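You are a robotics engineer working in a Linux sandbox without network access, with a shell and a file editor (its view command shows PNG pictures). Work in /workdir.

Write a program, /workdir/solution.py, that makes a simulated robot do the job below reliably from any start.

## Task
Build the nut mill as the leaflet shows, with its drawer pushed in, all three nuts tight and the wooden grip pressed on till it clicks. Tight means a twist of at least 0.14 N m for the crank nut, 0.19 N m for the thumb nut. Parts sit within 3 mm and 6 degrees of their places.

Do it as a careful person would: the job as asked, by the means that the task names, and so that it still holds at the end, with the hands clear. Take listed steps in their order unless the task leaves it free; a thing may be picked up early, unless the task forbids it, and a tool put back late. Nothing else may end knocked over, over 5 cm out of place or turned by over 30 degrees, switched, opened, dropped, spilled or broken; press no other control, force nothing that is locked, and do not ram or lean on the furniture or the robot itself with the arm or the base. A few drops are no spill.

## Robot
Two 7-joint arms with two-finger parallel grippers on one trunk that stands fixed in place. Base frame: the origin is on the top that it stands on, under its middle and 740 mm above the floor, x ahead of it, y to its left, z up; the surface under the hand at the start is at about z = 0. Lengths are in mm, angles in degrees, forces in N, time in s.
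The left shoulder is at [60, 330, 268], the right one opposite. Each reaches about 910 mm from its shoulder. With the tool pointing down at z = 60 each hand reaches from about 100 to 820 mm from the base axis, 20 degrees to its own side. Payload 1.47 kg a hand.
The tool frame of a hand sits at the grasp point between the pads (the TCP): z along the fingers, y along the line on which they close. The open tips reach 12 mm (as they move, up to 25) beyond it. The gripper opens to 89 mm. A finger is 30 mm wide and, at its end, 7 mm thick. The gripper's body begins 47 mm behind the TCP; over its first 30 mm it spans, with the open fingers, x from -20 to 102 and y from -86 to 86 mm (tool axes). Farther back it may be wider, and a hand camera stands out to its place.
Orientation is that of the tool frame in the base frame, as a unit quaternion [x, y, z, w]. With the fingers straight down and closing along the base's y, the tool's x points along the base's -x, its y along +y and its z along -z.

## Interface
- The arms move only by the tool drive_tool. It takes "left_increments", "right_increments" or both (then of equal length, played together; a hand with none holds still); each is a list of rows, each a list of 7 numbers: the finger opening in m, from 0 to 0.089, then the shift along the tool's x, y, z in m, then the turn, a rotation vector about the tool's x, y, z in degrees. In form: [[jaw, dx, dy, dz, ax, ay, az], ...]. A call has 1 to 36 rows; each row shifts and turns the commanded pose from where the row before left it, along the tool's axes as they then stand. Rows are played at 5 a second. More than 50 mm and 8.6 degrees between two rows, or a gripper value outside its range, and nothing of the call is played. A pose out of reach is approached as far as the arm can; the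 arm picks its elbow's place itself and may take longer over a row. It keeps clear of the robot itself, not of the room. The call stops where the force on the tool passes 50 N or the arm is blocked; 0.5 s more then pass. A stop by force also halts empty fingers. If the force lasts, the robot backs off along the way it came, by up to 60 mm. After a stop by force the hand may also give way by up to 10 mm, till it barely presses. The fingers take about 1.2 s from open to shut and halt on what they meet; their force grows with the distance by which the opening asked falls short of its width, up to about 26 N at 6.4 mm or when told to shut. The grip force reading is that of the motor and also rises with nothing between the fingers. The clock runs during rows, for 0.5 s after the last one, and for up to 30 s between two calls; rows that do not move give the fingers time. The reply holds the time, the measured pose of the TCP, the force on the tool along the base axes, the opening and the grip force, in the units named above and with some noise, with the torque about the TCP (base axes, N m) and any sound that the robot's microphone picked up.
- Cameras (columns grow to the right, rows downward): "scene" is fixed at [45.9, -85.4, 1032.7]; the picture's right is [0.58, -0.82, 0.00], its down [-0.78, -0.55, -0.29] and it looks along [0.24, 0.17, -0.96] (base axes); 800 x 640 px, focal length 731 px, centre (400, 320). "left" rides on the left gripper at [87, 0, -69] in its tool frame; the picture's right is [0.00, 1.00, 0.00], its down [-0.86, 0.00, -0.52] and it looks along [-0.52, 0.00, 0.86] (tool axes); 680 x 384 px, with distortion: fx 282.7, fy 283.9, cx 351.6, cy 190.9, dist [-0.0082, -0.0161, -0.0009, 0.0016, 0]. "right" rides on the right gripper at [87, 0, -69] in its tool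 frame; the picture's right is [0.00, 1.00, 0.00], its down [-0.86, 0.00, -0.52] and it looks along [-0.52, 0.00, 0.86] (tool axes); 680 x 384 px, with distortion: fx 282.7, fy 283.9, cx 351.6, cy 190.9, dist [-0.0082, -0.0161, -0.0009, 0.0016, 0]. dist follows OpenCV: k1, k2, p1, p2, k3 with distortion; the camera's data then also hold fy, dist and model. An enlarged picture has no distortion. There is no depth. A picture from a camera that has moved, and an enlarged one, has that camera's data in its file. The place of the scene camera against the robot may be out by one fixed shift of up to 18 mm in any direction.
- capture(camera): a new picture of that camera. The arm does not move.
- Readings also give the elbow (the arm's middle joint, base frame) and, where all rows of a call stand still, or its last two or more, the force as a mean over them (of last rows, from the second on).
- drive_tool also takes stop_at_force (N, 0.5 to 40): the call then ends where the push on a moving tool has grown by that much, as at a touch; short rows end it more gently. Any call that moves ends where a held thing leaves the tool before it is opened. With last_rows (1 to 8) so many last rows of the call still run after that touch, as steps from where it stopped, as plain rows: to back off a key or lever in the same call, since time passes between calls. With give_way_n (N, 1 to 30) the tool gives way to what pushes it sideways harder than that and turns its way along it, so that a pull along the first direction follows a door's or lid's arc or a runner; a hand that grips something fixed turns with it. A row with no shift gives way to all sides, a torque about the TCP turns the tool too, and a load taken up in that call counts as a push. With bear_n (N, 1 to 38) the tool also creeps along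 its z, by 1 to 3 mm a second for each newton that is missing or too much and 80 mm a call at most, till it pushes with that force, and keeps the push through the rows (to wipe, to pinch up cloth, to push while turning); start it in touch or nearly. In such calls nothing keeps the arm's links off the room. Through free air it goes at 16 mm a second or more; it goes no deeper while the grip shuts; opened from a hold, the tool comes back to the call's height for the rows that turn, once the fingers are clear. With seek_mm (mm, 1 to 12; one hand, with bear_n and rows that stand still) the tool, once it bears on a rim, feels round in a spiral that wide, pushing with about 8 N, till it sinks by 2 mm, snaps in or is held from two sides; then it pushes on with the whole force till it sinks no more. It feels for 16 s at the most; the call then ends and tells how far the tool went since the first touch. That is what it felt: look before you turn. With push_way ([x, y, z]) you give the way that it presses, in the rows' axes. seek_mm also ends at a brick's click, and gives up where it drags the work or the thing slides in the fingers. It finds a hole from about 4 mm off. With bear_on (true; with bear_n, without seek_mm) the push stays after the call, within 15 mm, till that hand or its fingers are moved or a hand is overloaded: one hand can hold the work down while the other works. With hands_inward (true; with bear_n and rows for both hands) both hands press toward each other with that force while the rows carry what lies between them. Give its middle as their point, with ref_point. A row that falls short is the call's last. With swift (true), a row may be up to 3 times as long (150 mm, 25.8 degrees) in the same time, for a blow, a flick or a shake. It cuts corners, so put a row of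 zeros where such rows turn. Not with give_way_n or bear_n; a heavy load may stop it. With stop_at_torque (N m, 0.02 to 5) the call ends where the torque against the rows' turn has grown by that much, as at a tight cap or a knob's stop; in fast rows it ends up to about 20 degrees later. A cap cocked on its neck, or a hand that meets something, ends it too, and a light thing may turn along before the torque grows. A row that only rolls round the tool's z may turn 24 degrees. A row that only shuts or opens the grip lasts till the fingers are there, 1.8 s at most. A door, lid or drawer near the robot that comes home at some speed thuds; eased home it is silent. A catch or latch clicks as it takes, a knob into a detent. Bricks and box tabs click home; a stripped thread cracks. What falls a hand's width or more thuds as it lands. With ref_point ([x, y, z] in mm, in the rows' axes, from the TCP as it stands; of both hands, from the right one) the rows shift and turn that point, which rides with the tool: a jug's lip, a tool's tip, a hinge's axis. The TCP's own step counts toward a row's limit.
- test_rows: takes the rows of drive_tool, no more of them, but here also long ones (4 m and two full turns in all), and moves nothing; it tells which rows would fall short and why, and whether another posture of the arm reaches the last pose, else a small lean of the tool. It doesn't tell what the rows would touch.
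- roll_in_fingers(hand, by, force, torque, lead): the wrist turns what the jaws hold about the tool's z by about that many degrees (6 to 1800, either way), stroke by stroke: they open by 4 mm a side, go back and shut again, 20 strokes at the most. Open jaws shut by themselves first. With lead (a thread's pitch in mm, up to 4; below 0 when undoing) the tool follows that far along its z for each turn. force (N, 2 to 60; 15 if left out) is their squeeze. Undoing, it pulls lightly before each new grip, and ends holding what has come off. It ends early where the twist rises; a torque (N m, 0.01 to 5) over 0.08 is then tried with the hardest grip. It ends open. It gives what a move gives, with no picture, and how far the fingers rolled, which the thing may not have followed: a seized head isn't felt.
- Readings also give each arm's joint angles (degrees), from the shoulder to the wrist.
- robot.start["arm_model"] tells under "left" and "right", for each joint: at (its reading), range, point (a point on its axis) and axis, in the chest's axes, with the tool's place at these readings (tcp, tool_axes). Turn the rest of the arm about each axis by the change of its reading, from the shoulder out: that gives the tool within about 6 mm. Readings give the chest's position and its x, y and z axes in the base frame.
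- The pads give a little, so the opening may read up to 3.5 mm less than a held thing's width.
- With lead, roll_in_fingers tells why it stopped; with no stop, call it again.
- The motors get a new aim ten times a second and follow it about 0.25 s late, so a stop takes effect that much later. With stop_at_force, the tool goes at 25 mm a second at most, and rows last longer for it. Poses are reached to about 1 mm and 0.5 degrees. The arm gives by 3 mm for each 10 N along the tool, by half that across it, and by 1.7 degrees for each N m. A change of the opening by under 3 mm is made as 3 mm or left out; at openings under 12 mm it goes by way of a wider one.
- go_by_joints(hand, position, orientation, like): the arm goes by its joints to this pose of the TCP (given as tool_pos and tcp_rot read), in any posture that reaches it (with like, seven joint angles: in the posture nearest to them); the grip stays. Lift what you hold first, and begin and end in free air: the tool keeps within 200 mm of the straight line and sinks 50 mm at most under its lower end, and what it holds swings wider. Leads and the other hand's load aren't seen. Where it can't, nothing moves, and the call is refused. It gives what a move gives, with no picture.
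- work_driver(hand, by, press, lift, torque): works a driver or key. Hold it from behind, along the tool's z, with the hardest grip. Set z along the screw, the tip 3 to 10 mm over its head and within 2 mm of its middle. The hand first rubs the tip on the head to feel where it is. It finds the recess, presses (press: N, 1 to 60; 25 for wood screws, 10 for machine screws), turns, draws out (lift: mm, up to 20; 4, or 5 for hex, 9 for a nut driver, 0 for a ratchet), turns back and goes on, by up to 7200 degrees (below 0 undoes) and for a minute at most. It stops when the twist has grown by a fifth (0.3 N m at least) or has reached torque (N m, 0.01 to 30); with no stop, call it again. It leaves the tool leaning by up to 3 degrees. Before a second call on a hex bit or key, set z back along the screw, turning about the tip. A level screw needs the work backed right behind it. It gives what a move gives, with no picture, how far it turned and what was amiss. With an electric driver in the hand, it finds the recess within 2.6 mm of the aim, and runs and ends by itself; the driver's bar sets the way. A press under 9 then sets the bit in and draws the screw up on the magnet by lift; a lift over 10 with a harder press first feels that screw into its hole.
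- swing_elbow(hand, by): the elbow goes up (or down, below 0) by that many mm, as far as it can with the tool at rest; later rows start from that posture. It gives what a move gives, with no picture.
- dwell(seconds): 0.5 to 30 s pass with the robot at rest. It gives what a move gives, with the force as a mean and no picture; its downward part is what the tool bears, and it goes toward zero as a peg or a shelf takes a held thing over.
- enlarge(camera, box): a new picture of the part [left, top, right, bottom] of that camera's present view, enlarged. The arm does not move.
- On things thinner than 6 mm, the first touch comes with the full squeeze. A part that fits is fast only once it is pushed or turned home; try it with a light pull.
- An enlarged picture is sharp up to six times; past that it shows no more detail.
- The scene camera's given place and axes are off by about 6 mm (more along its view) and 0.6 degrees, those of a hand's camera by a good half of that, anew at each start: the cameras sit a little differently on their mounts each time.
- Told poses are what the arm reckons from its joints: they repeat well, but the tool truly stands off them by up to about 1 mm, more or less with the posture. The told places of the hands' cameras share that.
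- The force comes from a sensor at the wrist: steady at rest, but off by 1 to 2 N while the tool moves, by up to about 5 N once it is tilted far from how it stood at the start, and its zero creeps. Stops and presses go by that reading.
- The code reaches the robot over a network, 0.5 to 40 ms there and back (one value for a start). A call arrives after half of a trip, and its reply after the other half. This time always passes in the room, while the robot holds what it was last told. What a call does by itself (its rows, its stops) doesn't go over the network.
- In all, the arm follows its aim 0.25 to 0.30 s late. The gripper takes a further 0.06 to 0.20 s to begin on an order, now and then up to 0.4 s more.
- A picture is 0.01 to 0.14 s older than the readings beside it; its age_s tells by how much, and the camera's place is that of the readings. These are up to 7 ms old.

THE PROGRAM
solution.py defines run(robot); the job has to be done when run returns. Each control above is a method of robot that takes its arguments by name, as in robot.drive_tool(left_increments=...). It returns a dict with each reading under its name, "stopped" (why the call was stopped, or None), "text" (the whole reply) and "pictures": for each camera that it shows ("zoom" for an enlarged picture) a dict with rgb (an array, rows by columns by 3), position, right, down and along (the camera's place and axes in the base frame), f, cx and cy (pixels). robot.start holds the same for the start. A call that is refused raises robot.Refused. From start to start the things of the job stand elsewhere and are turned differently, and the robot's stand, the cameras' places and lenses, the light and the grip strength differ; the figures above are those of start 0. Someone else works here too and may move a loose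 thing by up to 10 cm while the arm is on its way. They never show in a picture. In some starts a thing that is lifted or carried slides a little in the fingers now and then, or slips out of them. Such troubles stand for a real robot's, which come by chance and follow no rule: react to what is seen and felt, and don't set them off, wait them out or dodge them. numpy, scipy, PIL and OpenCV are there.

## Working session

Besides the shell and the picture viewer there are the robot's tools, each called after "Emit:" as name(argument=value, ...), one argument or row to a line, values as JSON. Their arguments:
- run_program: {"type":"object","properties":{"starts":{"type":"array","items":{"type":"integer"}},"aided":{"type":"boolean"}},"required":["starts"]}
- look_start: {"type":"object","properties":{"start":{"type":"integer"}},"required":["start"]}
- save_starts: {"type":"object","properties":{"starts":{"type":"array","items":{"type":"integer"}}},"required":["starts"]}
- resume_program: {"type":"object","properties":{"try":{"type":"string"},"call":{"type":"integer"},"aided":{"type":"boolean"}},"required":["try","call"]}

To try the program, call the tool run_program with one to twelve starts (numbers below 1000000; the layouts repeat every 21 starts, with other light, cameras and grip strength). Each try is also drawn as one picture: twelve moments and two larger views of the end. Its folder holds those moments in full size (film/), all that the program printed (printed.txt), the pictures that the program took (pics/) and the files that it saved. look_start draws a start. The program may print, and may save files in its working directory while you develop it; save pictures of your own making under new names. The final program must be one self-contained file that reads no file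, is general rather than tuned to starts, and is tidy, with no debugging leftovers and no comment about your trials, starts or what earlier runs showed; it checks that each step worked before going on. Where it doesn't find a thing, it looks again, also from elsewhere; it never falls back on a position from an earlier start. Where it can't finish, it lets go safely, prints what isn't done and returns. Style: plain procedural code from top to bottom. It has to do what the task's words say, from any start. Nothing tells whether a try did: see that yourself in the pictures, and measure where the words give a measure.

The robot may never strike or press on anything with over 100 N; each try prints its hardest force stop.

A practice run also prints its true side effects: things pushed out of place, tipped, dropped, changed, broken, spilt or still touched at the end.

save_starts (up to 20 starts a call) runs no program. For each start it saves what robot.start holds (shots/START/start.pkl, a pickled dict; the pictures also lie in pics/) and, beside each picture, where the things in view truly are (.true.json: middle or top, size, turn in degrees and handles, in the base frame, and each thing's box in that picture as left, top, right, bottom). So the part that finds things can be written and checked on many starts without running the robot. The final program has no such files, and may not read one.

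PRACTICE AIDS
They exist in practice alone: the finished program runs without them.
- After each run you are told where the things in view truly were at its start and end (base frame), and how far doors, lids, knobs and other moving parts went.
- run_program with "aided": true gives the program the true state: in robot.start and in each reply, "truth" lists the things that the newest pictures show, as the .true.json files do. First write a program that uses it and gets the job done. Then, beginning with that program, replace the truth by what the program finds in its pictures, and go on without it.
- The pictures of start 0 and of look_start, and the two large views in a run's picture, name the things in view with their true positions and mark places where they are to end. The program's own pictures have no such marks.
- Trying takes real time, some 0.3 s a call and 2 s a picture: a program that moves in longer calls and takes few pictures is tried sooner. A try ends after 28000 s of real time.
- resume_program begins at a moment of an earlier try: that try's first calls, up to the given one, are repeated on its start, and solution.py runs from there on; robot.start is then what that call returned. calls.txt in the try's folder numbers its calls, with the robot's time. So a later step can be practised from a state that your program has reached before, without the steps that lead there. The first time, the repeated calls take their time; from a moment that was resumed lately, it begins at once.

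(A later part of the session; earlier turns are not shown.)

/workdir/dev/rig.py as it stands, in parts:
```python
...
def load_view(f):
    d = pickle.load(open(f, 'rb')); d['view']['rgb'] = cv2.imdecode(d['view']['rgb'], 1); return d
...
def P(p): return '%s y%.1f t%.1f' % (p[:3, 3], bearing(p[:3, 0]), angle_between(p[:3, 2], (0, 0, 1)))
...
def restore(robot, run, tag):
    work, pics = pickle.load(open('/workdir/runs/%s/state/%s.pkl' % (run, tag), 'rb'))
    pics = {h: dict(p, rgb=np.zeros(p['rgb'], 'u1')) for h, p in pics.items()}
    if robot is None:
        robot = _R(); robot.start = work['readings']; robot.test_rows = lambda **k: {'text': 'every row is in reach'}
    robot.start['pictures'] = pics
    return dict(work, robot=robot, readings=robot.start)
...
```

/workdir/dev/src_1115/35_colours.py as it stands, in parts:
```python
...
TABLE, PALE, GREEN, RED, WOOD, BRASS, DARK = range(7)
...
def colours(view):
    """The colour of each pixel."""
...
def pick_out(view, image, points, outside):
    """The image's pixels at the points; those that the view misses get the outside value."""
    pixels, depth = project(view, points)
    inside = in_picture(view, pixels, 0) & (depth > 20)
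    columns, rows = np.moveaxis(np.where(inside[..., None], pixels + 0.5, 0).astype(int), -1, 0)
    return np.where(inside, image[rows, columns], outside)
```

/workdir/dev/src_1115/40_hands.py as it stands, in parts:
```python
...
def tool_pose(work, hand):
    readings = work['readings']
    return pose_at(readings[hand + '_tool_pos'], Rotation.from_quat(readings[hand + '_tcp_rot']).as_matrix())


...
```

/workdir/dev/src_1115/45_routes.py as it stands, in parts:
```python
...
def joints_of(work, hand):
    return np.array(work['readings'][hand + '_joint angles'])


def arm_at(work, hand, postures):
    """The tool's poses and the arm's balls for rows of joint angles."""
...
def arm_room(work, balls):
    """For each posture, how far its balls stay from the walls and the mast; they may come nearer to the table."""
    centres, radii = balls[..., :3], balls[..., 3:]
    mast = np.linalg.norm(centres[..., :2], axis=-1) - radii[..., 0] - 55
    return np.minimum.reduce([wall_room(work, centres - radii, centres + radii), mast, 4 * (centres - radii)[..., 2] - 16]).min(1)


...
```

Emit:
run_program(
  starts=[84,86,87,93,94,95,98,99,100,101],
  aided=false,
)

```text
start 84: the program ran to its end; ended at 2166 s after 1277 calls; force stops 0; side effects: none; picture: runs/044_start84/film.png
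truly, at the start (base frame, mm): mill body middle [384.0, 38.0, 73.0], turned 4.0 degrees; meal drawer middle [465.0, 241.0, 19.0], turned -169.0 degrees; burr ring middle [161.0, 97.0, 12.0], turned -43.0 degrees; cone shaft middle [509.0, -151.0, 73.0], turned -93.0 degrees; brass hopper middle [354.0, 307.0, 26.0], turned -76.0 degrees; bridge bar middle [464.0, -149.0, 23.0], turned -93.0 degrees; nylon bush middle [268.0, -291.0, 5.0], turned 171.0 degrees; knurled collar middle [505.0, 3.0, 8.0], turned -168.0 degrees; crank arm middle [166.0, -150.0, 16.0], turned 95.0 degrees; long spacer middle [266.0, 409.0, 30.0], turned 86.0 degrees; long spacer middle [425.0, 140.0, 30.0], turned 161.0 degrees; wooden grip middle [170.0, -308.0, 12.0], turned -109.0 degrees; crank nut middle [255.0, 68.0, 9.0], turned -21.0 degrees; thumb nut middle [357.0, -156.0, 9.0], turned -173.0 degrees; thumb nut middle [299.0, 187.0, 9.0], turned 154.0 degrees; parts board middle [467.0, -149.0, 9.0], turned -93.0 degrees
truly, at the end (base frame, mm): mill body middle [354.0, 51.0, 73.0], turned -10.0 degrees; meal drawer middle [349.0, 31.0, 29.0], turned -10.0 degrees; burr ring middle [353.0, 50.0, 76.0], turned 36.0 degrees; cone shaft middle [355.0, 50.0, 119.0], turned 25.0 degrees; brass hopper middle [354.0, 50.0, 96.0], turned -176.0 degrees; bridge bar middle [355.0, 51.0, 129.0], turned -11.0 degrees; nylon bush middle [355.0, 50.0, 139.0], turned 148.0 degrees; knurled collar middle [356.0, 50.0, 151.0], turned -46.0 degrees; crank arm middle [378.0, 18.0, 175.0], turned -56.0 degrees; long spacer middle [411.0, 41.0, 94.0], turned 47.0 degrees; long spacer middle [296.0, 61.0, 94.0], turned -132.0 degrees; wooden grip middle [400.0, -14.0, 187.0], turned 136.0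 degrees; crank nut middle [357.0, 49.0, 179.0], turned -49.0 degrees; thumb nut middle [297.0, 61.0, 143.0], turned -160.0 degrees; thumb nut middle [411.0, 40.0, 143.0], turned 91.0 degrees; kulfi mould middle [321.0, -530.0, 43.0], turned 90.0 degrees
At 1050 s: 'NoneType' object is not subscriptable.
At 1152 s: no hand can take the bush.
The nut mill is built.

start 86: the program ran to its end; ended at 1912 s after 1160 calls; force stops 0; side effects: none; picture: runs/044_start86/film.png
truly, at the start (base frame, mm): mill body middle [390.0, 449.0, 73.0], turned -78.0 degrees; meal drawer middle [242.0, 536.0, 19.0], turned -179.0 degrees; burr ring middle [194.0, 783.0, 12.0], turned -106.0 degrees; cone shaft middle [486.0, 212.0, 73.0], turned -91.0 degrees; brass hopper middle [346.0, 685.0, 26.0], turned 55.0 degrees; bridge bar middle [441.0, 213.0, 23.0], turned -91.0 degrees; nylon bush middle [378.0, 576.0, 5.0], turned -120.0 degrees; crank arm middle [305.0, 233.0, 16.0], turned 101.0 degrees; long spacer middle [459.0, 595.0, 30.0], turned 102.0 degrees; long spacer middle [396.0, 844.0, 30.0], turned 60.0 degrees; wooden grip middle [259.0, 385.0, 12.0], turned -41.0 degrees; crank nut middle [192.0, 398.0, 9.0], turned -15.0 degrees; thumb nut middle [512.0, 350.0, 9.0], turned -72.0 degrees; thumb nut middle [289.0, 138.0, 9.0], turned 50.0 degrees; kulfi mould middle [321.0, 26.0, 43.0], turned 90.0 degrees; six-hole deck middle [468.0, 15.0, 11.0], turned -90.0 degrees
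truly, at the end (base frame, mm): mill body middle [390.0, 449.0, 73.0], turned -78.0 degrees; meal drawer middle [371.0, 446.0, 29.0], turned -78.0 degrees; burr ring middle [390.0, 449.0, 76.0], turned -110.0 degrees; cone shaft middle [389.0, 448.0, 119.0], turned -130.0 degrees; brass hopper middle [391.0, 449.0, 96.0], turned 67.0 degrees; bridge bar middle [389.0, 448.0, 129.0], turned -78.0 degrees; nylon bush middle [389.0, 447.0, 139.0], turned -137.0 degrees; knurled collar middle [388.0, 447.0, 151.0], turned 88.0 degrees; crank arm middle [368.0, 414.0, 174.0], turned -122.0 degrees; long spacer middle [378.0, 505.0, 94.0], turned -6.0 degrees; long spacer middle [402.0, 391.0, 94.0], turned 60.0 degrees; wooden grip middle [347.0, 381.0, 186.0], turned 85.0 degrees; crank nut middle [388.0, 446.0, 179.0], turned 94.0 degrees; thumb nut middle [378.0, 505.0, 143.0], turned -126.0 degrees; thumb nut middle [402.0, 392.0, 143.0], turned 13.0 degrees; bamboo stick middle [428.0, -505.0, 74.0], turned 90.0 degrees
At 172 s: 'NoneType' object is not subscriptable.
At 1320 s: the collar has slipped out of the left hand.
The nut mill is built.

start 87: the program ran to its end; ended at 1718 s after 972 calls; force stops 0; side effects: none; picture: runs/044_start87/film.png
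truly, at the start (base frame, mm): mill body middle [557.0, 407.0, 73.0], turned -6.0 degrees; meal drawer middle [333.0, 84.0, 19.0], turned 48.0 degrees; burr ring middle [320.0, 245.0, 12.0], turned -84.0 degrees; cone shaft middle [479.0, -146.0, 73.0], turned -97.0 degrees; brass hopper middle [294.0, 378.0, 26.0], turned -115.0 degrees; bridge bar middle [435.0, -141.0, 23.0], turned -97.0 degrees; nylon bush middle [230.0, -32.0, 5.0], turned 20.0 degrees; knurled collar middle [264.0, -242.0, 8.0], turned 103.0 degrees; crank arm middle [205.0, -11.0, 16.0], turned 65.0 degrees; long spacer middle [451.0, 228.0, 30.0], turned 77.0 degrees; long spacer middle [401.0, 219.0, 30.0], turned 128.0 degrees; wooden grip middle [237.0, -128.0, 12.0], turned 144.0 degrees; crank nut middle [215.0, -185.0, 9.0], turned -98.0 degrees; thumb nut middle [431.0, 42.0, 9.0], turned -10.0 degrees; thumb nut middle [315.0, -79.0, 9.0], turned -117.0 degrees; parts board middle [437.0, -141.0, 9.0], turned -97.0 degrees
truly, at the end (base frame, mm): mill body middle [476.0, 383.0, 73.0], turned -9.0 degrees; meal drawer middle [472.0, 364.0, 29.0], turned -9.0 degrees; burr ring middle [476.0, 383.0, 76.0], turned -93.0 degrees; cone shaft middle [475.0, 382.0, 119.0], turned 26.0 degrees; brass hopper middle [476.0, 383.0, 96.0], turned 161.0 degrees; bridge bar middle [475.0, 383.0, 129.0], turned 171.0 degrees; nylon bush middle [475.0, 383.0, 139.0], turned 35.0 degrees; knurled collar middle [476.0, 383.0, 151.0], turned 133.0 degrees; crank arm middle [498.0, 351.0, 175.0], turned -55.0 degrees; long spacer middle [533.0, 373.0, 94.0], turned 58.0 degrees; long spacer middle [419.0, 392.0, 94.0], turned 140.0 degrees; wooden grip middle [520.0, 319.0, 188.0], turned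 -128.0 degrees; crank nut middle [476.0, 382.0, 179.0], turned 141.0 degrees; thumb nut middle [533.0, 374.0, 143.0], turned 74.0 degrees; thumb nut middle [418.0, 392.0, 143.0], turned 3.0 degrees; kulfi mould middle [321.0, -530.0, 43.0], turned 90.0 degrees
At 770 s: 'NoneType' object is not subscriptable.
The nut mill is built.

start 93: the program ran to its end; ended at 1746 s after 1018 calls; force stops 0; side effects: none; picture: runs/044_start93/film.png
truly, at the start (base frame, mm): mill body middle [445.0, 173.0, 73.0], turned -84.0 degrees; meal drawer middle [289.0, 378.0, 19.0], turned 163.0 degrees; burr ring middle [149.0, 455.0, 12.0], turned 40.0 degrees; cone shaft middle [448.0, -31.0, 73.0], turned -84.0 degrees; brass hopper middle [497.0, 426.0, 26.0], turned -54.0 degrees; bridge bar middle [403.0, -36.0, 23.0], turned -84.0 degrees; nylon bush middle [177.0, 189.0, 5.0], turned -70.0 degrees; knurled collar middle [265.0, 81.0, 8.0], turned 174.0 degrees; crank arm middle [208.0, 52.0, 28.0], turned 29.0 degrees; long spacer middle [334.0, 120.0, 30.0], turned -77.0 degrees; long spacer middle [402.0, 304.0, 30.0], turned 147.0 degrees; wooden grip middle [153.0, -48.0, 12.0], turned -118.0 degrees; crank nut middle [298.0, -92.0, 9.0], turned -69.0 degrees; thumb nut middle [175.0, 35.0, 9.0], turned 56.0 degrees; thumb nut middle [339.0, 238.0, 9.0], turned 11.0 degrees; parts board middle [406.0, -35.0, 9.0], turned -84.0 degrees
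truly, at the end (base frame, mm): mill body middle [445.0, 173.0, 73.0], turned -84.0 degrees; meal drawer middle [425.0, 172.0, 29.0], turned -84.0 degrees; burr ring middle [445.0, 174.0, 76.0], turned -89.0 degrees; cone shaft middle [444.0, 173.0, 119.0], turned -50.0 degrees; brass hopper middle [446.0, 173.0, 96.0], turned -123.0 degrees; bridge bar middle [445.0, 173.0, 129.0], turned -84.0 degrees; nylon bush middle [444.0, 172.0, 139.0], turned -112.0 degrees; knurled collar middle [444.0, 172.0, 151.0], turned -148.0 degrees; crank arm middle [419.0, 143.0, 175.0], turned -130.0 degrees; long spacer middle [451.0, 116.0, 94.0], turned -94.0 degrees; long spacer middle [438.0, 230.0, 94.0], turned 100.0 degrees; wooden grip middle [394.0, 113.0, 187.0], turned 148.0 degrees; crank nut middle [444.0, 171.0, 179.0], turned 11.0 degrees; thumb nut middle [451.0, 116.0, 143.0], turned 156.0 degrees; thumb nut middle [438.0, 231.0, 143.0], turned -139.0 degrees; kulfi mould middle [321.0, -430.0, 43.0], turned 90.0 degrees
At 858 s: the thumb nut 2 is not to be seen.
The nut mill is built.

start 94: the program ran to its end; ended at 2414 s after 1567 calls; force stops 0; side effects: none; picture: runs/044_start94/film.png
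truly, at the start (base frame, mm): mill body middle [451.0, 246.0, 73.0], turned -82.0 degrees; burr ring middle [453.0, 432.0, 12.0], turned 79.0 degrees; cone shaft middle [428.0, 27.0, 73.0], turned -102.0 degrees; brass hopper middle [326.0, 568.0, 26.0], turned 12.0 degrees; bridge bar middle [384.0, 36.0, 23.0], turned -102.0 degrees; nylon bush middle [166.0, 94.0, 5.0], turned 10.0 degrees; knurled collar middle [261.0, 258.0, 8.0], turned 97.0 degrees; crank arm middle [216.0, 25.0, 16.0], turned 142.0 degrees; long spacer middle [345.0, 222.0, 30.0], turned 20.0 degrees; long spacer middle [314.0, 343.0, 30.0], turned -157.0 degrees; wooden grip middle [224.0, 116.0, 12.0], turned 100.0 degrees; crank nut middle [270.0, 165.0, 9.0], turned 154.0 degrees; thumb nut middle [145.0, 174.0, 9.0], turned 145.0 degrees; thumb nut middle [238.0, 358.0, 9.0], turned 164.0 degrees; parts board middle [387.0, 35.0, 9.0], turned -102.0 degrees; kulfi mould middle [321.0, -174.0, 43.0], turned 90.0 degrees
truly, at the end (base frame, mm): mill body middle [451.0, 246.0, 73.0], turned -82.0 degrees; meal drawer middle [431.0, 243.0, 29.0], turned -82.0 degrees; burr ring middle [451.0, 245.0, 76.0], turned 14.0 degrees; cone shaft middle [451.0, 244.0, 119.0], turned -49.0 degrees; brass hopper middle [452.0, 245.0, 96.0], turned -85.0 degrees; bridge bar middle [451.0, 245.0, 129.0], turned -83.0 degrees; nylon bush middle [451.0, 244.0, 139.0], turned -10.0 degrees; knurled collar middle [451.0, 244.0, 151.0], turned -130.0 degrees; crank arm middle [427.0, 214.0, 175.0], turned -129.0 degrees; long spacer middle [458.0, 188.0, 94.0], turned -87.0 degrees; long spacer middle [444.0, 303.0, 94.0], turned 123.0 degrees; wooden grip middle [403.0, 183.0, 188.0], turned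 162.0 degrees; crank nut middle [451.0, 243.0, 179.0], turned 128.0 degrees; thumb nut middle [458.0, 188.0, 143.0], turned -125.0 degrees; thumb nut middle [443.0, 303.0, 143.0], turned -75.0 degrees; kulfi stand base middle [378.0, -480.0, 44.0], turned -90.0 degrees
At 232 s: the drawer has slipped out of the left hand.
At 441 s: the drawer has slipped out of the left hand.
At 703 s: the ring has slipped out of the left hand.
At 2170 s: the grip has slipped out of the left hand.
The nut mill is built.

start 95: the program ran to its end; ended at 345 s after 330 calls; force stops 0; side effects: none; picture: runs/044_start95/film.png
truly, at the start (base frame, mm): mill body middle [400.0, 72.0, 73.0], turned -109.0 degrees; meal drawer middle [287.0, -100.0, 19.0], turned -86.0 degrees; burr ring middle [95.0, 227.0, 12.0], turned -2.0 degrees; cone shaft middle [481.0, -166.0, 73.0], turned -84.0 degrees; brass hopper middle [490.0, 270.0, 26.0], turned 4.0 degrees; bridge bar middle [436.0, -171.0, 23.0], turned -84.0 degrees; nylon bush middle [283.0, 182.0, 5.0], turned -1.0 degrees; knurled collar middle [104.0, -255.0, 8.0], turned -91.0 degrees; crank arm middle [169.0, -257.0, 16.0], turned -106.0 degrees; long spacer middle [416.0, 225.0, 30.0], turned 175.0 degrees; long spacer middle [421.0, 389.0, 30.0], turned -123.0 degrees; wooden grip middle [286.0, -214.0, 12.0], turned 130.0 degrees; crank nut middle [149.0, -151.0, 9.0], turned 162.0 degrees; thumb nut middle [212.0, 258.0, 9.0], turned -155.0 degrees; thumb nut middle [564.0, -199.0, 9.0], turned -168.0 degrees; parts board middle [439.0, -170.0, 9.0], turned -84.0 degrees
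truly, at the end (base frame, mm): mill body middle [400.0, 72.0, 73.0], turned -109.0 degrees; meal drawer middle [380.0, 79.0, 29.0], turned -109.0 degrees; burr ring middle [189.0, 106.0, 12.0], turned 23.0 degrees; cone shaft middle [481.0, -166.0, 73.0], turned -84.0 degrees; brass hopper middle [490.0, 270.0, 26.0], turned 4.0 degrees; bridge bar middle [436.0, -171.0, 23.0], turned -84.0 degrees; nylon bush middle [299.0, 219.0, 5.0], turned 25.0 degrees; knurled collar middle [104.0, -255.0, 8.0], turned -91.0 degrees; crank arm middle [169.0, -257.0, 16.0], turned -106.0 degrees; long spacer middle [416.0, 225.0, 30.0], turned 175.0 degrees; long spacer middle [421.0, 389.0, 30.0], turned -123.0 degrees; wooden grip middle [286.0, -214.0, 12.0], turned 130.0 degrees; crank nut middle [149.0, -151.0, 9.0], turned 162.0 degrees; thumb nut middle [212.0, 258.0, 9.0], turned -155.0 degrees; thumb nut middle [564.0, -199.0, 9.0], turned -168.0 degrees; kulfi mould middle [321.0, -530.0, 43.0], turned 90.0 degrees
At 208 s: the left hand was stopped (left hand): the arm was blocked; the commanded pose is now the measured one.
At 273 s: the left hand was stopped (left hand): the arm was blocked (forearm on something outside); the commanded pose is now the measured one.
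At 277 s: the left hand was stopped (left hand): the arm was blocked (forearm on something outside); the commanded pose is now the measured one.
At 279 s: the left hand was stopped (left hand): the arm was blocked (forearm on something outside); the commanded pose is now the measured one.
At 283 s: the left hand was stopped (left hand): the arm was blocked (forearm on something outside); the commanded pose is now the measured one.
At 284 s: the left hand was stopped (left hand): the arm was blocked; the commanded pose is now the measured one.
At 342 s: the left hand was stopped (left hand): the arm was blocked (forearm on something outside); the commanded pose is now the measured one.
Not done: fitting the ring, fitting the shaft, fitting the hopper, fitting the spacer 1, fitting the spacer 2, fitting the bar, fitting the thumb nut 1, fitting the thumb nut 2, fitting the bush, fitting the collar, fitting the crank, fitting the crank nut, fitting the grip, pressing the grip on, turning the crank to its place

start 98: the program ran to its end; ended at 1748 s after 973 calls; force stops 0; side effects: kulfi mould2 tipped; picture: runs/044_start98/film.png
truly, at the start (base frame, mm): mill body middle [275.0, 472.0, 73.0], turned -172.0 degrees; meal drawer middle [174.0, 698.0, 19.0], turned 88.0 degrees; burr ring middle [219.0, 836.0, 12.0], turned -99.0 degrees; cone shaft middle [440.0, 285.0, 73.0], turned -90.0 degrees; brass hopper middle [374.0, 683.0, 26.0], turned 92.0 degrees; bridge bar middle [395.0, 285.0, 23.0], turned -90.0 degrees; nylon bush middle [282.0, 660.0, 5.0], turned 22.0 degrees; knurled collar middle [259.0, 278.0, 8.0], turned 159.0 degrees; crank arm middle [330.0, 123.0, 18.0], turned 82.0 degrees; long spacer middle [375.0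, 765.0, 30.0], turned -74.0 degrees; long spacer middle [287.0, 577.0, 30.0], turned -6.0 degrees; wooden grip middle [75.0, 431.0, 12.0], turned 98.0 degrees; crank nut middle [170.0, 161.0, 9.0], turned -20.0 degrees; thumb nut middle [124.0, 483.0, 9.0], turned 136.0 degrees; thumb nut middle [283.0, 193.0, 9.0], turned 178.0 degrees; kulfi mould middle [271.0, 76.0, 43.0], turned 90.0 degrees
truly, at the end (base frame, mm): mill body middle [342.0, 468.0, 73.0], turned 174.0 degrees; meal drawer middle [344.0, 487.0, 29.0], turned 173.0 degrees; burr ring middle [342.0, 468.0, 76.0], turned -136.0 degrees; cone shaft middle [342.0, 468.0, 119.0], turned 124.0 degrees; brass hopper middle [342.0, 468.0, 96.0], turned 11.0 degrees; bridge bar middle [343.0, 468.0, 129.0], turned -7.0 degrees; nylon bush middle [343.0, 468.0, 139.0], turned -46.0 degrees; knurled collar middle [343.0, 469.0, 151.0], turned -123.0 degrees; crank arm middle [318.0, 499.0, 175.0], turned 130.0 degrees; long spacer middle [285.0, 475.0, 94.0], turned -151.0 degrees; long spacer middle [400.0, 461.0, 94.0], turned -83.0 degrees; wooden grip middle [294.0, 529.0, 187.0], turned -100.0 degrees; crank nut middle [342.0, 470.0, 179.0], turned 5.0 degrees; thumb nut middle [400.0, 461.0, 143.0], turned 164.0 degrees; thumb nut middle [285.0, 474.0, 143.0], turned -46.0 degrees; bamboo stick middle [378.0, -455.0, 74.0], turned 90.0 degrees
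The nut mill is built.

start 99: the program ran to its end; ended at 1839 s after 1219 calls; force stops 1, the hardest at 50 N; side effects: none; picture: runs/044_start99/film.png
truly, at the start (base frame, mm): mill body middle [328.0, 438.0, 73.0], turned -75.0 degrees; meal drawer middle [254.0, 662.0, 19.0], turned 2.0 degrees; burr ring middle [478.0, 581.0, 12.0], turned 134.0 degrees; cone shaft middle [490.0, 235.0, 73.0], turned -90.0 degrees; brass hopper middle [381.0, 772.0, 26.0], turned 21.0 degrees; bridge bar middle [445.0, 235.0, 23.0], turned -90.0 degrees; nylon bush middle [345.0, 196.0, 5.0], turned -2.0 degrees; knurled collar middle [460.0, 394.0, 8.0], turned -91.0 degrees; crank arm middle [178.0, 422.0, 16.0], turned -151.0 degrees; long spacer middle [485.0, 647.0, 30.0], turned 37.0 degrees; long spacer middle [476.0, 488.0, 30.0], turned 63.0 degrees; crank nut middle [162.0, 123.0, 9.0], turned 168.0 degrees; thumb nut middle [378.0, 660.0, 9.0], turned -112.0 degrees; thumb nut middle [612.0, 152.0, 9.0], turned 136.0 degrees; kulfi mould middle [321.0, 26.0, 43.0], turned 90.0 degrees; kulfi mould middle [321.0, -52.0, 43.0], turned 90.0 degrees
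truly, at the end (base frame, mm): mill body middle [339.0, 487.0, 73.0], turned -97.0 degrees; meal drawer middle [320.0, 489.0, 29.0], turned -97.0 degrees; burr ring middle [340.0, 488.0, 76.0], turned 112.0 degrees; cone shaft middle [339.0, 487.0, 119.0], turned -52.0 degrees; brass hopper middle [340.0, 488.0, 96.0], turned 44.0 degrees; bridge bar middle [340.0, 488.0, 129.0], turned -97.0 degrees; nylon bush middle [339.0, 487.0, 139.0], turned 52.0 degrees; knurled collar middle [339.0, 487.0, 151.0], turned -77.0 degrees; crank arm middle [308.0, 463.0, 174.0], turned -141.0 degrees; long spacer middle [332.0, 430.0, 94.0], turned -100.0 degrees; long spacer middle [347.0, 544.0, 94.0], turned -78.0 degrees; wooden grip middle [277.0, 439.0, 186.0], turned -50.0 degrees; crank nut middle [338.0, 486.0, 179.0], turned -5.0 degrees; thumb nut middle [347.0, 545.0, 143.0], turned -100.0 degrees; thumb nut middle [332.0, 430.0, 143.0], turned 89.0 degrees; bamboo stick middle [428.0, -505.0, 74.0], turned 90.0 degrees
At 729 s: 'NoneType' object is not subscriptable.
At 1212 s: the crank cannot be held.
At 1709 s: the grip does not click.
The nut mill is built.

start 100: the program ran to its end; ended at 972 s after 924 calls; force stops 0; side effects: none; picture: runs/044_start100/film.png
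truly, at the start (base frame, mm): mill body middle [412.0, 319.0, 73.0], turned 113.0 degrees; meal drawer middle [187.0, 397.0, 19.0], turned 91.0 degrees; burr ring middle [281.0, 156.0, 12.0], turned -38.0 degrees; cone shaft middle [478.0, 44.0, 73.0], turned -97.0 degrees; brass hopper middle [588.0, 586.0, 26.0], turned 101.0 degrees; bridge bar middle [433.0, 49.0, 23.0], turned -97.0 degrees; nylon bush middle [129.0, 195.0, 5.0], turned -154.0 degrees; knurled collar middle [599.0, -17.0, 8.0], turned -87.0 degrees; crank arm middle [481.0, -61.0, 16.0], turned 177.0 degrees; long spacer middle [474.0, 497.0, 30.0], turned 144.0 degrees; long spacer middle [459.0, 563.0, 30.0], turned -17.0 degrees; wooden grip middle [218.0, -61.0, 12.0], turned 119.0 degrees; crank nut middle [246.0, 229.0, 9.0], turned -65.0 degrees; thumb nut middle [109.0, 250.0, 9.0], turned -46.0 degrees; thumb nut middle [189.0, 303.0, 9.0], turned 152.0 degrees; kulfi mould middle [321.0, -330.0, 43.0], turned 90.0 degrees
truly, at the end (base frame, mm): mill body middle [384.0, 342.0, 73.0], turned 127.0 degrees; meal drawer middle [399.0, 353.0, 29.0], turned 127.0 degrees; burr ring middle [384.0, 341.0, 76.0], turned 0.0 degrees; cone shaft middle [384.0, 341.0, 119.0], turned -50.0 degrees; brass hopper middle [384.0, 341.0, 96.0], turned 34.0 degrees; bridge bar middle [384.0, 342.0, 129.0], turned -52.0 degrees; knurled collar middle [599.0, -17.0, 8.0], turned -87.0 degrees; crank arm middle [481.0, -61.0, 16.0], turned 177.0 degrees; long spacer middle [348.0, 388.0, 94.0], turned 76.0 degrees; long spacer middle [420.0, 296.0, 94.0], turned -98.0 degrees; crank nut middle [246.0, 229.0, 9.0], turned -65.0 degrees; thumb nut middle [109.0, 250.0, 9.0], turned -46.0 degrees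; thumb nut middle [416.0, 317.0, 143.0], turned 43.0 degrees; kulfi stand base middle [378.0, -480.0, 44.0], turned -90.0 degrees; kulfi mould middle [321.0, -330.0, 43.0], turned 90.0 degrees; kulfi mould middle [243.0, -330.0, 43.0], turned 90.0 degrees
At 529 s: the thumb nut 1 is not seen on its thread.
At 590 s: the thumb nut 1 is not to be seen.
At 681 s: the thumb nut 1 is not to be seen.
At 772 s: the thumb nut 1 is not to be seen.
At 870 s: the thumb nut 1 is not to be seen.
At 966 s: the thumb nut 1 is not to be seen.
Not done: fitting the thumb nut 1, fitting the thumb nut 2, fitting the bush, fitting the collar, fitting the crank, fitting the crank nut, fitting the grip, pressing the grip on, turning the crank to its place

start 101: the program ran to its end; ended at 1900 s after 1092 calls; force stops 0; side effects: none; picture: runs/044_start101/film.png
truly, at the start (base frame, mm): mill body middle [325.0, 81.0, 73.0], turned -38.0 degrees; meal drawer middle [494.0, 40.0, 19.0], turned 168.0 degrees; burr ring middle [174.0, 118.0, 12.0], turned 103.0 degrees; cone shaft middle [498.0, -185.0, 73.0], turned -92.0 degrees; brass hopper middle [618.0, 326.0, 26.0], turned -118.0 degrees; bridge bar middle [453.0, -183.0, 23.0], turned -92.0 degrees; nylon bush middle [201.0, -233.0, 5.0], turned -62.0 degrees; knurled collar middle [144.0, -149.0, 8.0], turned -88.0 degrees; crank arm middle [181.0, -27.0, 28.0], turned 84.0 degrees; long spacer middle [394.0, 346.0, 30.0], turned 158.0 degrees; long spacer middle [435.0, 246.0, 30.0], turned -110.0 degrees; wooden grip middle [271.0, -47.0, 12.0], turned 125.0 degrees; thumb nut middle [311.0, -128.0, 9.0], turned 81.0 degrees; thumb nut middle [155.0, -100.0, 9.0], turned -144.0 degrees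; parts board middle [456.0, -183.0, 9.0], turned -92.0 degrees; kulfi mould middle [321.0, -374.0, 43.0], turned 90.0 degrees
truly, at the end (base frame, mm): mill body middle [324.0, 79.0, 73.0], turned -39.0 degrees; meal drawer middle [311.0, 64.0, 29.0], turned -39.0 degrees; burr ring middle [325.0, 79.0, 76.0], turned 96.0 degrees; cone shaft middle [325.0, 78.0, 119.0], turned -2.0 degrees; brass hopper middle [326.0, 79.0, 96.0], turned -97.0 degrees; bridge bar middle [325.0, 79.0, 129.0], turned 141.0 degrees; nylon bush middle [326.0, 78.0, 139.0], turned -11.0 degrees; knurled collar middle [326.0, 78.0, 151.0], turned 34.0 degrees; crank arm middle [330.0, 39.0, 174.0], turned -83.0 degrees; long spacer middle [279.0, 116.0, 94.0], turned 107.0 degrees; long spacer middle [369.0, 43.0, 94.0], turned -135.0 degrees; wooden grip middle [335.0, 1.0, 187.0], turned 69.0 degrees; crank nut middle [326.0, 77.0, 179.0], turned -151.0 degrees; thumb nut middle [279.0, 115.0, 143.0], turned 126.0 degrees; thumb nut middle [370.0, 43.0, 143.0], turned 160.0 degrees; kulfi mould middle [321.0, -530.0, 43.0], turned 90.0 degrees
At 327 s: the drawer is not where it was.
At 1338 s: the collar has slipped out of the left hand.
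The nut mill is built.
```

```bash
cd /workdir; grep -h -B3 -A22 "MISHAP Trace" runs/044_start87/log.txt | grep -v '~~\|\^\^' | cut -c1-220 | tail -22; for s in 84 86 99; do grep -B3 "MISHAP Trace" runs/044_start$s/log.txt | cut -c1-200;  grep -B3 "TypeError" runs/044_start$s/log.txt | cut -c1-200; done
```

```text
   seated thumb nut 1 [ 0.2 -1.  -1.5] tilt 0.0 0.75 1.00
CHECKPOINT step8 call 488
STEP thumb nut 2 488 MB 289
MISHAP Traceback (most recent call last):
  File "solution.py", line 2773, in attempt
    step(work, *arguments)
  File "solution.py", line 2702, in fit_nut
    note_built(work, name, put_on(work, name))
  File "solution.py", line 2519, in put_on
    fetch(work, name, suits)
  File "solution.py", line 2100, in fetch
    if take(work, work['builder'], name, holds_on(work, name, pitches), suits):
  File "solution.py", line 1960, in take
    expect(work, hand, name, 7, 7.5)
  File "solution.py", line 1221, in expect
    if not measure(work, hand, name, reach, swing):
  File "solution.py", line 1214, in measure
    log('   measure', name, P(pose), 'moved', (pose - rough)[:3, 3], '%.1f' % wrap(yaw_of(pose) - yaw_of(rough)), 'score', ['%.2f' % o[0] for o in offers])
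  File "solution.py", line 2839, in P
   seated thumb nut 2 [ 0.3  0.3 -0.2] tilt 0.0 0.73 1.00
CHECKPOINT step9 call 561
STEP bush 561 MB 281
MISHAP Traceback (most recent call last):
  File "solution.py", line 2839, in P
    def P(p): return '%s y%.1f t%.1f' % (p[:3, 3], bearing(p[:3, 0]), angle_between(p[:3, 2], (0, 0, 1)))
                                         ~^^^^^^^
TypeError: 'NoneType' object is not subscriptable
   slid? grip [-0.1  0.  -0. ] [-0.   0.1 -0. ] ['1.25', '1.25', '1.25', '1.21', '1.21'] 
#119 set down grip short -0.0 [190. 630.   0.] y-35.0 t0.0 t159 [173.7 640.5  28.3] h-36 F [-0.4, 0.4, -0.6] op 25.8 cpu92
   plan [] to [389.4 448.6  -0. ] y-77.8 t0.0 blockers []
MISHAP Traceback (most recent call last):
  File "solution.py", line 2839, in P
    def P(p): return '%s y%.1f t%.1f' % (p[:3, 3], bearing(p[:3, 0]), angle_between(p[:3, 2], (0, 0, 1)))
                                         ~^^^^^^^
TypeError: 'NoneType' object is not subscriptable
   seated thumb nut 1 [-0.3  0.2  0.4] tilt 0.0 0.78 1.00
CHECKPOINT step8 call 473
STEP thumb nut 2 473 MB 273
MISHAP Traceback (most recent call last):
  File "solution.py", line 2839, in P
    def P(p): return '%s y%.1f t%.1f' % (p[:3, 3], bearing(p[:3, 0]), angle_between(p[:3, 2], (0, 0, 1)))
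                                         ~^^^^^^^
TypeError: 'NoneType' object is not subscriptable
```

```bash
cd /workdir; sed -n 24,120p runs/044_start95/log.txt | grep -v '^ *File\|~~\|\^\^\|CHECKPOINT\|still there' | cut -c1-220
```

```text
   found hopper [490.3 269.8  -0. ] y-0.0 t0.0 0.37
   found bush [283.4 182.2  -0. ] y-0.0 t0.0 0.33
   found thumb nut 2 [ 563.9 -200.7    0. ] y0.0 t0.0 0.29
STEP fit_drawer 86 MB 293
   plan [] to [399.3  72.4   0. ] y-109.4 t0.0 blockers ['bush']
   measure bush [283.4 182.5  -0. ] y-0.0 t0.0 moved [-0.   0.3  0. ] 0.0 score ['0.70']
#96 gripped bush t130 [283.4 182.5  27.3] h-30 F [0.0, 0.4, 0.9] op 23.7 cpu75
   held bush [ 0.1 -0.2  0. ] 0.68
   slid? bush [-0.  0. -0.] [-0. -0. -0.] ['1.47', '1.13', '1.13', '1.08', '1.08'] 
#102 set down bush short -0.3 [300. 220.   0.] y25.0 t0.0 t136 [299.8 219.8  27. ] h-5 F [-0.1, 0.7, 0.7] op 23.7 cpu76
   plan [] to [399.3  72.4   0. ] y-109.4 t0.0 blockers []
   measure drawer [287.  -99.8  -0. ] y-85.9 t0.0 moved [0.5 0.1 0. ] 0.0 score ['0.48', '0.06']
#118 gripped drawer t156 [ 268.4 -101.2   36.4] h4 F [0.0, 0.4, 0.5] op 54.9 cpu77
   held drawer [ 0.1 -0.   0. ] 0.36
   peek [ 0.9  0.8 -6.1]
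   measure body [396.1  73.5   0. ] y-109.5 t0.0 moved [-3.2  1.1 -0. ] -0.1 score ['0.45']
   slid? drawer [ 0. -0. -0.] [-0.  0.  0.] ['1.07', '1.06', '1.06', '0.97', '0.97'] 
   slid? drawer [ 0. -0. -0.] [-0. -0.  0.] ['0.95', '0.95', '0.95', '0.79', '0.79'] 
#137 drawer short 0.0 t180 [322.9  99.8  49.4] h-20 F [-0.2, 0.3, -0.4] op 54.9 cpu80
#146 pushed [ -0.4 -86.5  46.2] y90.0 t179.7 t196 [314.6 102.7  46.2] h-19 F [-0.3, 0.3, 0.2] op 0.0 cpu80
   measure body [399.3  72.5   0. ] y-109.3 t0.0 moved [ 3.3 -1.   0. ] 0.2 score ['0.61']
   measure drawer [379.4  79.1  10. ] y-109.3 t0.0 moved [-1.5  0.2 -0. ] -0.0 score ['0.59']
   drawer at [  0.3 -21.   10. ] y-0.0 t0.0
STEP ring 151 MB 293
   #154 go_by_joints: the left forearm leant on something, up to 38 N
   #154 go_by_joints: stopped (left hand): the arm was blocked; the commanded pose is now the measured one
MISHAP the left hand was stopped (left hand): the arm was blocked; the commanded pose is now the measured one
STEP make_safe 154 MB 293
   #155 drive_tool: the left forearm leant on something, up to 35 N
STEP survey 155 MB 293
   no route left [320. 560. 300.] y40.0 t180.0
   #156 go_by_joints: the left forearm leant on something, up to 32 N
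   no route left [363.2 563.4 300. ] y23.0 t158.8
   no route left [351.3 562.3 300. ] y29.6 t175.2
   no route left [320. 560. 300.] y40.0 t180.0
STEP ring 223 MB 293
   measure ring [ 95.4 226.3  -0. ] y0.0 t0.0 moved [-1.1  0.3 -0. ] 0.0 score ['0.46']
#236 gripped ring t268 [ 95.7 224.6  38.6] h-75 F [-0.2, 0.1, 0.4] op 47.7 cpu92
   held ring [ 0.1 -0.1  0. ] 0.56
   #239 go_by_joints: the left forearm leant on something, up to 38 N
   #239 go_by_joints: stopped (left hand): the arm was blocked (forearm on something outside); the commanded pose is now the measured one
MISHAP the left hand was stopped (left hand): the arm was blocked (forearm on something outside); the commanded pose is now the measured one
STEP make_safe 239 MB 293
   #240 drive_tool: the left forearm leant on something, up to 66 N
   #240 drive_tool: stopped in row 7 (left hand): the arm was blocked (forearm on something outside); the commanded pose is now the measured one
   slid? ring [-0.  0. -0.] [ 0. -0. -0.] ['1.24', '1.08', '1.08', '1.10', '1.10'] 
   #242 go_by_joints: the left forearm leant on something, up to 35 N
   #242 go_by_joints: stopped (left hand): the arm was blocked (forearm on something outside); the commanded pose is now the measured one
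MISHAP the left hand was stopped (left hand): the arm was blocked (forearm on something outside); the commanded pose is now the measured one
STEP survey 242 MB 293
   no route left [320. 560. 300.] y40.0 t180.0
   #243 go_by_joints: the left forearm leant on something, up to 37 N
   #243 go_by_joints: stopped (left hand): the arm was blocked (forearm on something outside); the commanded pose is now the measured one
MISHAP the left hand was stopped (left hand): the arm was blocked (forearm on something outside); the commanded pose is now the measured one
STEP make_safe 243 MB 293
   #244 drive_tool: the left forearm leant on something, up to 55 N
   #244 drive_tool: stopped in row 3 (left hand): the arm was blocked (forearm on something outside); the commanded pose is now the measured one
   slid? ring [-0.  0. -0.] [ 0. -0. -0.] ['1.25', '1.10', '1.10', '1.10', '1.10'] 
   #246 go_by_joints: the left forearm leant on something, up to 40 N
   #246 go_by_joints: stopped (left hand): the arm was blocked (forearm on something outside); the commanded pose is now the measured one
MISHAP the left hand was stopped (left hand): the arm was blocked (forearm on something outside); the commanded pose is now the measured one
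STEP survey 246 MB 293
   no route left [320. 560. 300.] y40.0 t180.0
   #247 go_by_joints: the left forearm leant on something, up to 24 N
   #247 go_by_joints: stopped (left hand): the arm was blocked; the commanded pose is now the measured one
MISHAP the left hand was stopped (left hand): the arm was blocked; the commanded pose is now the measured one
STEP make_safe 247 MB 293
   #248 drive_tool: the left forearm leant on something, up to 59 N
   #248 drive_tool: stopped in row 5 (left hand): the arm was blocked (forearm on something outside); the commanded pose is now the measured one
   slid? ring [-0. -0. -0.] [ 0.  -0.1 -0. ] ['1.20', '1.08', '1.08', '1.03', '1.03'] 
   slid? ring [-0.  0. -0.] [ 0.  -0.1 -0. ] ['1.27', '1.13', '1.13', '1.05', '1.05'] 
#255 set down ring short -0.3 [190. 105.   0.] y25.0 t0.0 t294 [190.6 103.4  38.3] h-50 F [0.8, -0.1, -0.2] op 47.7 cpu99
STEP survey 257 MB 293
   no route left [320. 560. 300.] y40.0 t180.0
   no route left [401.3 571.2 300. ] y43.1 t151.2
```

```bash
cd /workdir; sed -i "s/^def P(p): return /def P(p): return None if p is None else /" dev/rig.py; grep -n "lens\|leaflet" runs/044_start95/log.txt runs/044_start84/log.txt runs/044_start87/log.txt runs/044_start101/log.txt| cut -c1-220; python - <<'E'
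exec(open('/workdir/dev/rig.py').read())
for tag in ('mishap154','mishap239','mishap242','mishap243','mishap246','mishap247'):
    w=restore(None,'044_start95',tag); j=joints_of(w,'left'); b=arm_at(w,'left',[j])[1][0]
    print(tag,j,P(tool_pose(w,'left')),w['readings']['left_elbow'],'room',arm_room(w,b[None]), 'ymax',(b[:,1]+b[:,3]), 'xmin',(b[:,0]-b[:,3]).min())
print(w['table'])
E
ls runs/044_start95/film
```

```text
runs/044_start95/log.txt:7:   leaflet [651.9  59.4   0. ] y-0.5 t0.0 0.2221276342800511 106.0
runs/044_start95/log.txt:8:   leaflet [ 644.  -687.3   -0. ] y-1.1 t0.0 0.19459121576253705 48.0
runs/044_start95/log.txt:9:   leaflet [647.   60.2   0. ] y-0.2 t0.0 0.31285142966776197 101.0
runs/044_start95/log.txt:10:   leaflet [ 646. -684.    0.] y-0.3 t0.0 0.18735636563189836 46.0
runs/044_start95/log.txt:12:   lens [   1.   -37.6 -100.3] [ -4.7 -38.2 -97.3] body [399.3  72.4   0. ] y-109.4 t0.0 table [  -70. -1000.   760.   540.]
runs/044_start84/log.txt:7:   leaflet [650.2  60.2   0. ] y-0.4 t0.0 0.15402763454156193 102.0
runs/044_start84/log.txt:8:   leaflet [ 646.5 -678.4   -0. ] y0.1 t0.0 0.20863077648207373 49.0
runs/044_start84/log.txt:9:   leaflet [647.8  59.1   0. ] y0.1 t0.0 0.31739700733318593 110.0
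runs/044_start84/log.txt:10:   leaflet [ 647.1 -685.2    0. ] y-0.1 t0.0 0.3966055325104624 49.0
runs/044_start84/log.txt:12:   lens [  -2.1  -39.7 -106.7] [  -1.4  -36.1 -108.8] body [384.6  37.3  -0. ] y3.8 t0.0 table [  -50. -1000.   750.   515.]
runs/044_start87/log.txt:7:   leaflet [647.8  64.3   0. ] y0.1 t0.0 0.19441402817702128 95.0
runs/044_start87/log.txt:8:   leaflet [ 648.8 -677.3   -0. ] y0.1 t0.0 0.3058125680836017 45.0
runs/044_start87/log.txt:9:   leaflet [648.   62.8   0. ] y0.2 t0.0 0.21709853961183562 96.0
runs/044_start87/log.txt:10:   leaflet [ 648.8 -681.    -0. ] y0.0 t0.0 0.4343951389704135 43.0
runs/044_start87/log.txt:12:   lens [   0.4  -41.5 -105.6] [  1.9 -38.6 -96.4] body [556.4 407.6   0. ] y-5.3 t0.0 table [  -60. -1000.   760.   565.]
runs/044_start101/log.txt:7:   leaflet [652.   16.6  -0. ] y-2.0 t0.0 0.2052668083599353 61.0
runs/044_start101/log.txt:8:   leaflet [ 641.9 -670.2    0. ] y-0.1 t0.0 0.3682454080978419 47.0
runs/044_start101/log.txt:9:   leaflet [649.6  19.7   0. ] y-2.7 t0.0 0.25288452322195804 89.0
runs/044_start101/log.txt:10:   leaflet [ 647.6 -682.4    0. ] y-0.1 t0.0 0.349517987883656 48.0
runs/044_start101/log.txt:12:   lens [  -2.6  -38.3 -111.4] [   2.5  -41.9 -111.3] body [325.9  80.6   0. ] y-37.3 t0.0 table [  -50. -1000.   750.   530.]
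mishap154 [ 35.9 -47.3  29.1 160.9  13.8  84.2 -15.2] [130.5 186.2 162.1] y-63.3 t158.3 [-104.0, 417.0, 501.0] room [25.7] ymax [475.4 495.2 514.3 435.7 352.2 296.4 266.9 220.1] xmin -162.3980771919601
mishap239 [ 73.9 -31.3   0.5 169.2  -0.6  71.6  -0.6] [ 96.4 211.3  91.2] y-75.3 t150.4 [29.8, 432.9, 546.1] room [33.2] ymax [491.1 498.6 506.8 426.  351.7 301.1 272.  225.6] xmin -28.413152317570088
mishap242 [ 73.3 -34.9   2.1 167.1  -0.2  78.7  -1.2] [ 95.  215.4 115.2] y-75.7 t149.1 [21.9, 449.2, 538.0] room [18.6] ymax [506.9 513.8 521.4 440.4 363.2 308.3 274.4 223.2] xmin -35.850557831988816
mishap243 [ 72.5 -35.2   3.3 166.9   0.1  79.4  -1.8] [ 94.8 216.5 117.4] y-76.2 t148.7 [19.1, 448.8, 538.0] room [18.3] ymax [507.4 514.2 521.7 440.6 363.4 308.2 274.1 222.6] xmin -38.9909253068843
mishap246 [ 72.4 -32.1   4.9 164.4   0.5  80.4  -2. ] [ 93.4 209.6 122.3] y-77.1 t147.2 [22.0, 435.1, 543.9] room [35.] ymax [492.9 498.5 505.  424.  348.  293.6 259.8 208.6] xmin -36.154982184345066
mishap247 [ 65.  -36.1   9.  156.4   1.1  90.7  -7.4] [106.8 195.9 178.1] y-77.8 t148.4 [-3.0, 444.9, 535.0] room [18.1] ymax [503.1 512.3 521.9 442.  359.2 296.8 256.4 198.4] xmin -60.89531114165964
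[[  -70. -1000.]
 [  760.   540.]]
00_0s.png
01_12s.png
02_60s.png
03_84s.png
04_136s.png
05_151s.png
06_181s.png
07_202s.png
08_239s.png
09_270s.png
10_316s.png
11_345s.png
```

View /workdir/runs/044_start95/film.png

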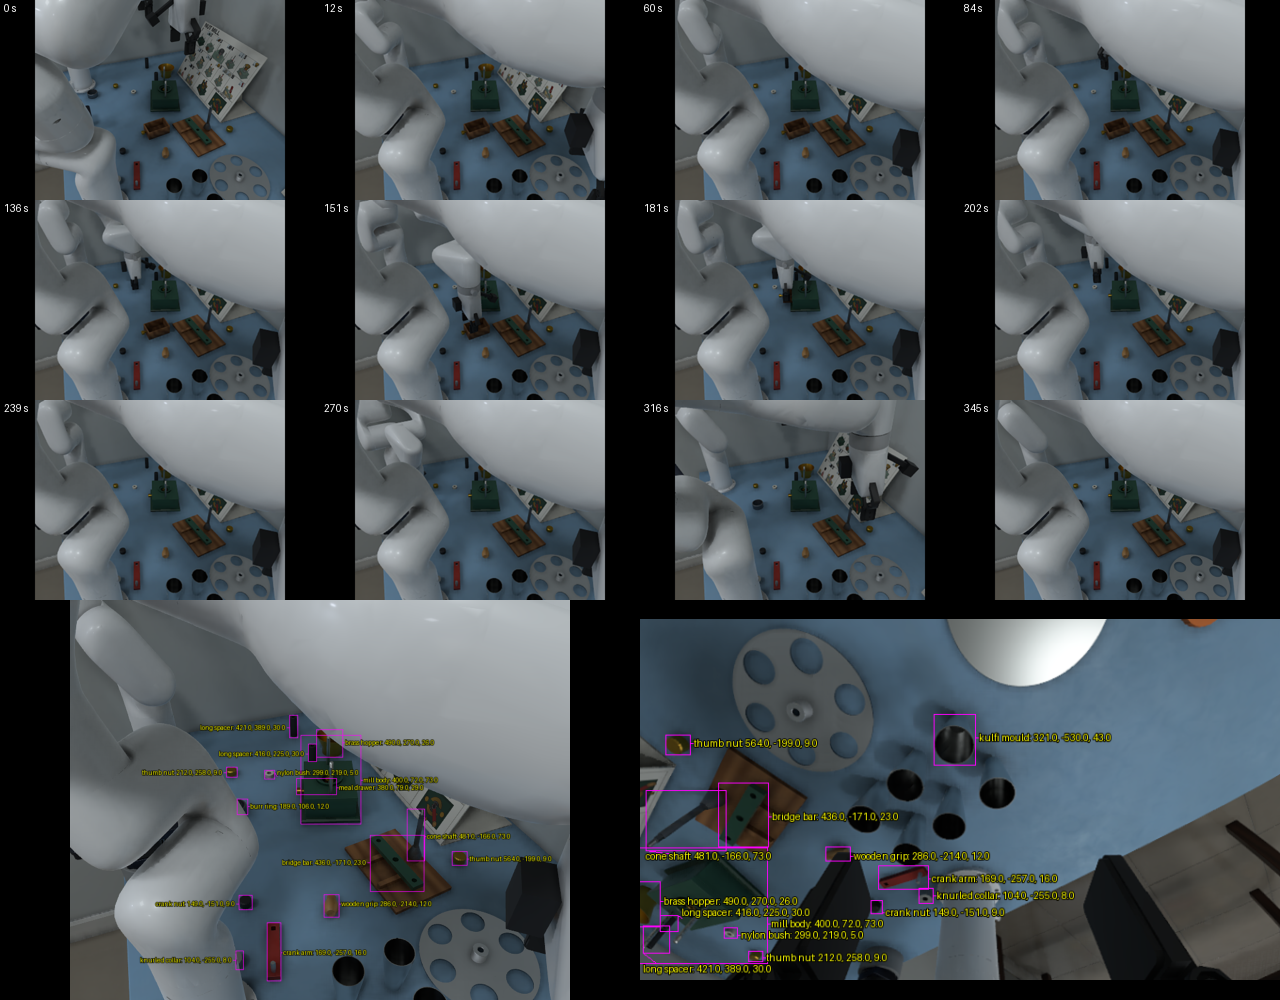

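```bash
cd /workdir; for f in runs/03[6-9]*/log.txt runs/04*/log.txt; do s=${f#*start}; s=${s%/*}; t=$(grep -m1 -o "table \[.*" $f); [ -n "$t" ] && echo "$((s%21)) $s $t"; done | sort -n | awk '{printf "%s; ", $0; if (NR%3==0) print ""}'; cat > dev/t24.py <<'E'
"""t24.py RUN : the left wall's foot in the first wide views"""
exec(open('/workdir/dev/rig.py').read())
run=sys.argv[1]; w=restore(None,run,'step1')
V=[load_view(f)['view'] for f in sorted(glob.glob('/workdir/runs/%s/views/*w.pkl'%run))[:14] if int(f[-9:-5])<90]
ims=[]
for v in V:
    raw=v['pose']; 
    out=[]
    for pose in (raw,v['stand']@w['lens'][v['hand']]):
        v['pose']=pose
        cells=np.stack(np.meshgrid(np.arange(0,740,5),np.arange(400,1000,1),[0],indexing='ij'),-1)[:,:,0]
        c=pick_out(v,colours(v).astype(int),cells,-1); b=c==TABLE
        last=[400+np.flatnonzero(r).max() for r,k in zip(b,c) if r.any() and np.flatnonzero(r).max()<598 and k[np.flatnonzero(r).max()+1]>=0]
        out.append(np.percentile(last,(10,50,90,100)) if len(last)>8 else None)
    print(v['id'],v['hand'],v['pose'][:3,3],*out)
    if out[0] is not None:
        cells=np.stack(np.meshgrid(np.arange(-100,800,2),np.arange(420,640,1),[0],indexing='ij'),-1)[:,:,0]
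        im=np.dstack([pick_out(v,v['rgb'][...,k],cells,0) for k in (2,1,0)]); c=pick_out(v,colours(v).astype(int),cells,-1)
        ims.append(np.vstack([np.clip(im*1.5,0,255).astype('u1'),np.dstack([(c==TABLE)*255]*3).astype('u1')]))
cv2.imwrite('/workdir/dev/m.png',np.hstack(ims[:8]))
E
python dev/t24.py 044_start95
```

```text
0 42 table [  -50. -1000.   750.   520.]; 0 84 table [  -50. -1000.   750.   515.]; 1 22 table [  -55. -1000.   750.   535.]; 
1 43 table [  -60. -1000.   755.   545.]; 1 64 table [  -55. -1000.   750.   530.]; 2 44 table [ -60. -710.  760.  925.]; 
2 86 table [ -55. -745.  750.  915.]; 3 45 table [  -60. -1000.   750.   530.]; 3 87 table [  -60. -1000.   760.   565.]; 
4 25 table [ -65. -750.  760.  965.]; 4 46 table [ -60. -740.  755.  960.]; 4 67 table [ -55. -720.  750.  910.]; 
5 26 table [ -55. -710.  760.  930.]; 5 47 table [ -60. -715.  755.  920.]; 5 68 table [ -55. -715.  750.  925.]; 
6 27 table [ -65. -805.  755.  830.]; 6 48 table [ -45. -805.  745.  815.]; 6 69 table [ -55. -830.  750.  825.]; 
7 28 table [-100. -765.  700.  865.]; 7 49 table [-100. -760.  695.  870.]; 7 70 table [-100. -765.  695.  870.]; 
8 29 table [  -50. -1000.   750.   520.]; 8 50 table [  -50. -1000.   750.   520.]; 8 71 table [  -55. -1000.   750.   515.]; 
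9 30 table [ -50. -995.  750.  620.]; 9 51 table [  -55. -1000.   750.   635.]; 9 93 table [  -55. -1000.   750.   625.]; 
10 52 table [ -50. -905.  745.  725.]; 10 94 table [ -55. -915.  755.  720.]; 11 32 table [  -65. -1000.   755.   520.]; 
11 53 table [  -55. -1000.   750.   525.]; 11 95 table [  -70. -1000.   760.   540.]; 12 33 table [ -50. -720.  745.  915.]; 
12 54 table [ -50. -715.  755.  920.]; 12 75 table [ -70. -725.  755.  970.]; 13 34 table [  -50. -1000.   745.   515.]; 
13 55 table [  -50. -1000.   745.   515.]; 13 76 table [  -40. -1000.   750.   515.]; 14 35 table [-100. -665.  700.  970.]; 
14 98 table [-100. -665.  700.  975.]; 15 57 table [ -60. -710.  750.  935.]; 15 99 table [ -60. -725.  750.  930.]; 
16 100 table [ -55. -910.  745.  710.]; 16 58 table [ -55. -905.  750.  720.]; 17 101 table [  -50. -1000.   750.   530.]; 
17 38 table [  -60. -1000.   755.   545.]; 18 39 table [ -45. -890.  750.  715.]; 19 40 table [  -55. -1000.   750.   620.]; 
5 left [297.9 262.1 420.8] [498. 517. 518. 519.] [496. 516. 517. 517.]
10 right [ 294.1 -111.9  420. ] [475.5 543.  544.  546. ] [526.9 527.  528.  529. ]
16 right [466.1 -49.2 363.5] None None
22 right [436.4 -83.9 401.7] [518.  519.  520.4 523. ] [512. 512. 513. 514.]
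28 right [ 471.9 -325.7  402.3] None None
34 right [ 438.1 -573.2  396.7] None None
40 right [ 417.4 -551.   363.4] [509.  514.5 519.  540. ] [509.4 513.  517.6 539. ]
46 right [ 472.8 -325.1  363.3] None None
53 left [469.4  51.7 366.6] [470. 517. 519. 520.] [467.8 516.  517.  518. ]
60 left [437.6  87.3 405.4] [517. 518. 518. 519.] [514.3 515.  515.7 516. ]
66 left [472.2 327.9 405.6] [491. 518. 518. 560.] [489. 516. 517. 558.]
72 left [473.9 328.7 365.8] [518. 518. 518. 519.] [516. 516. 517. 517.]
```

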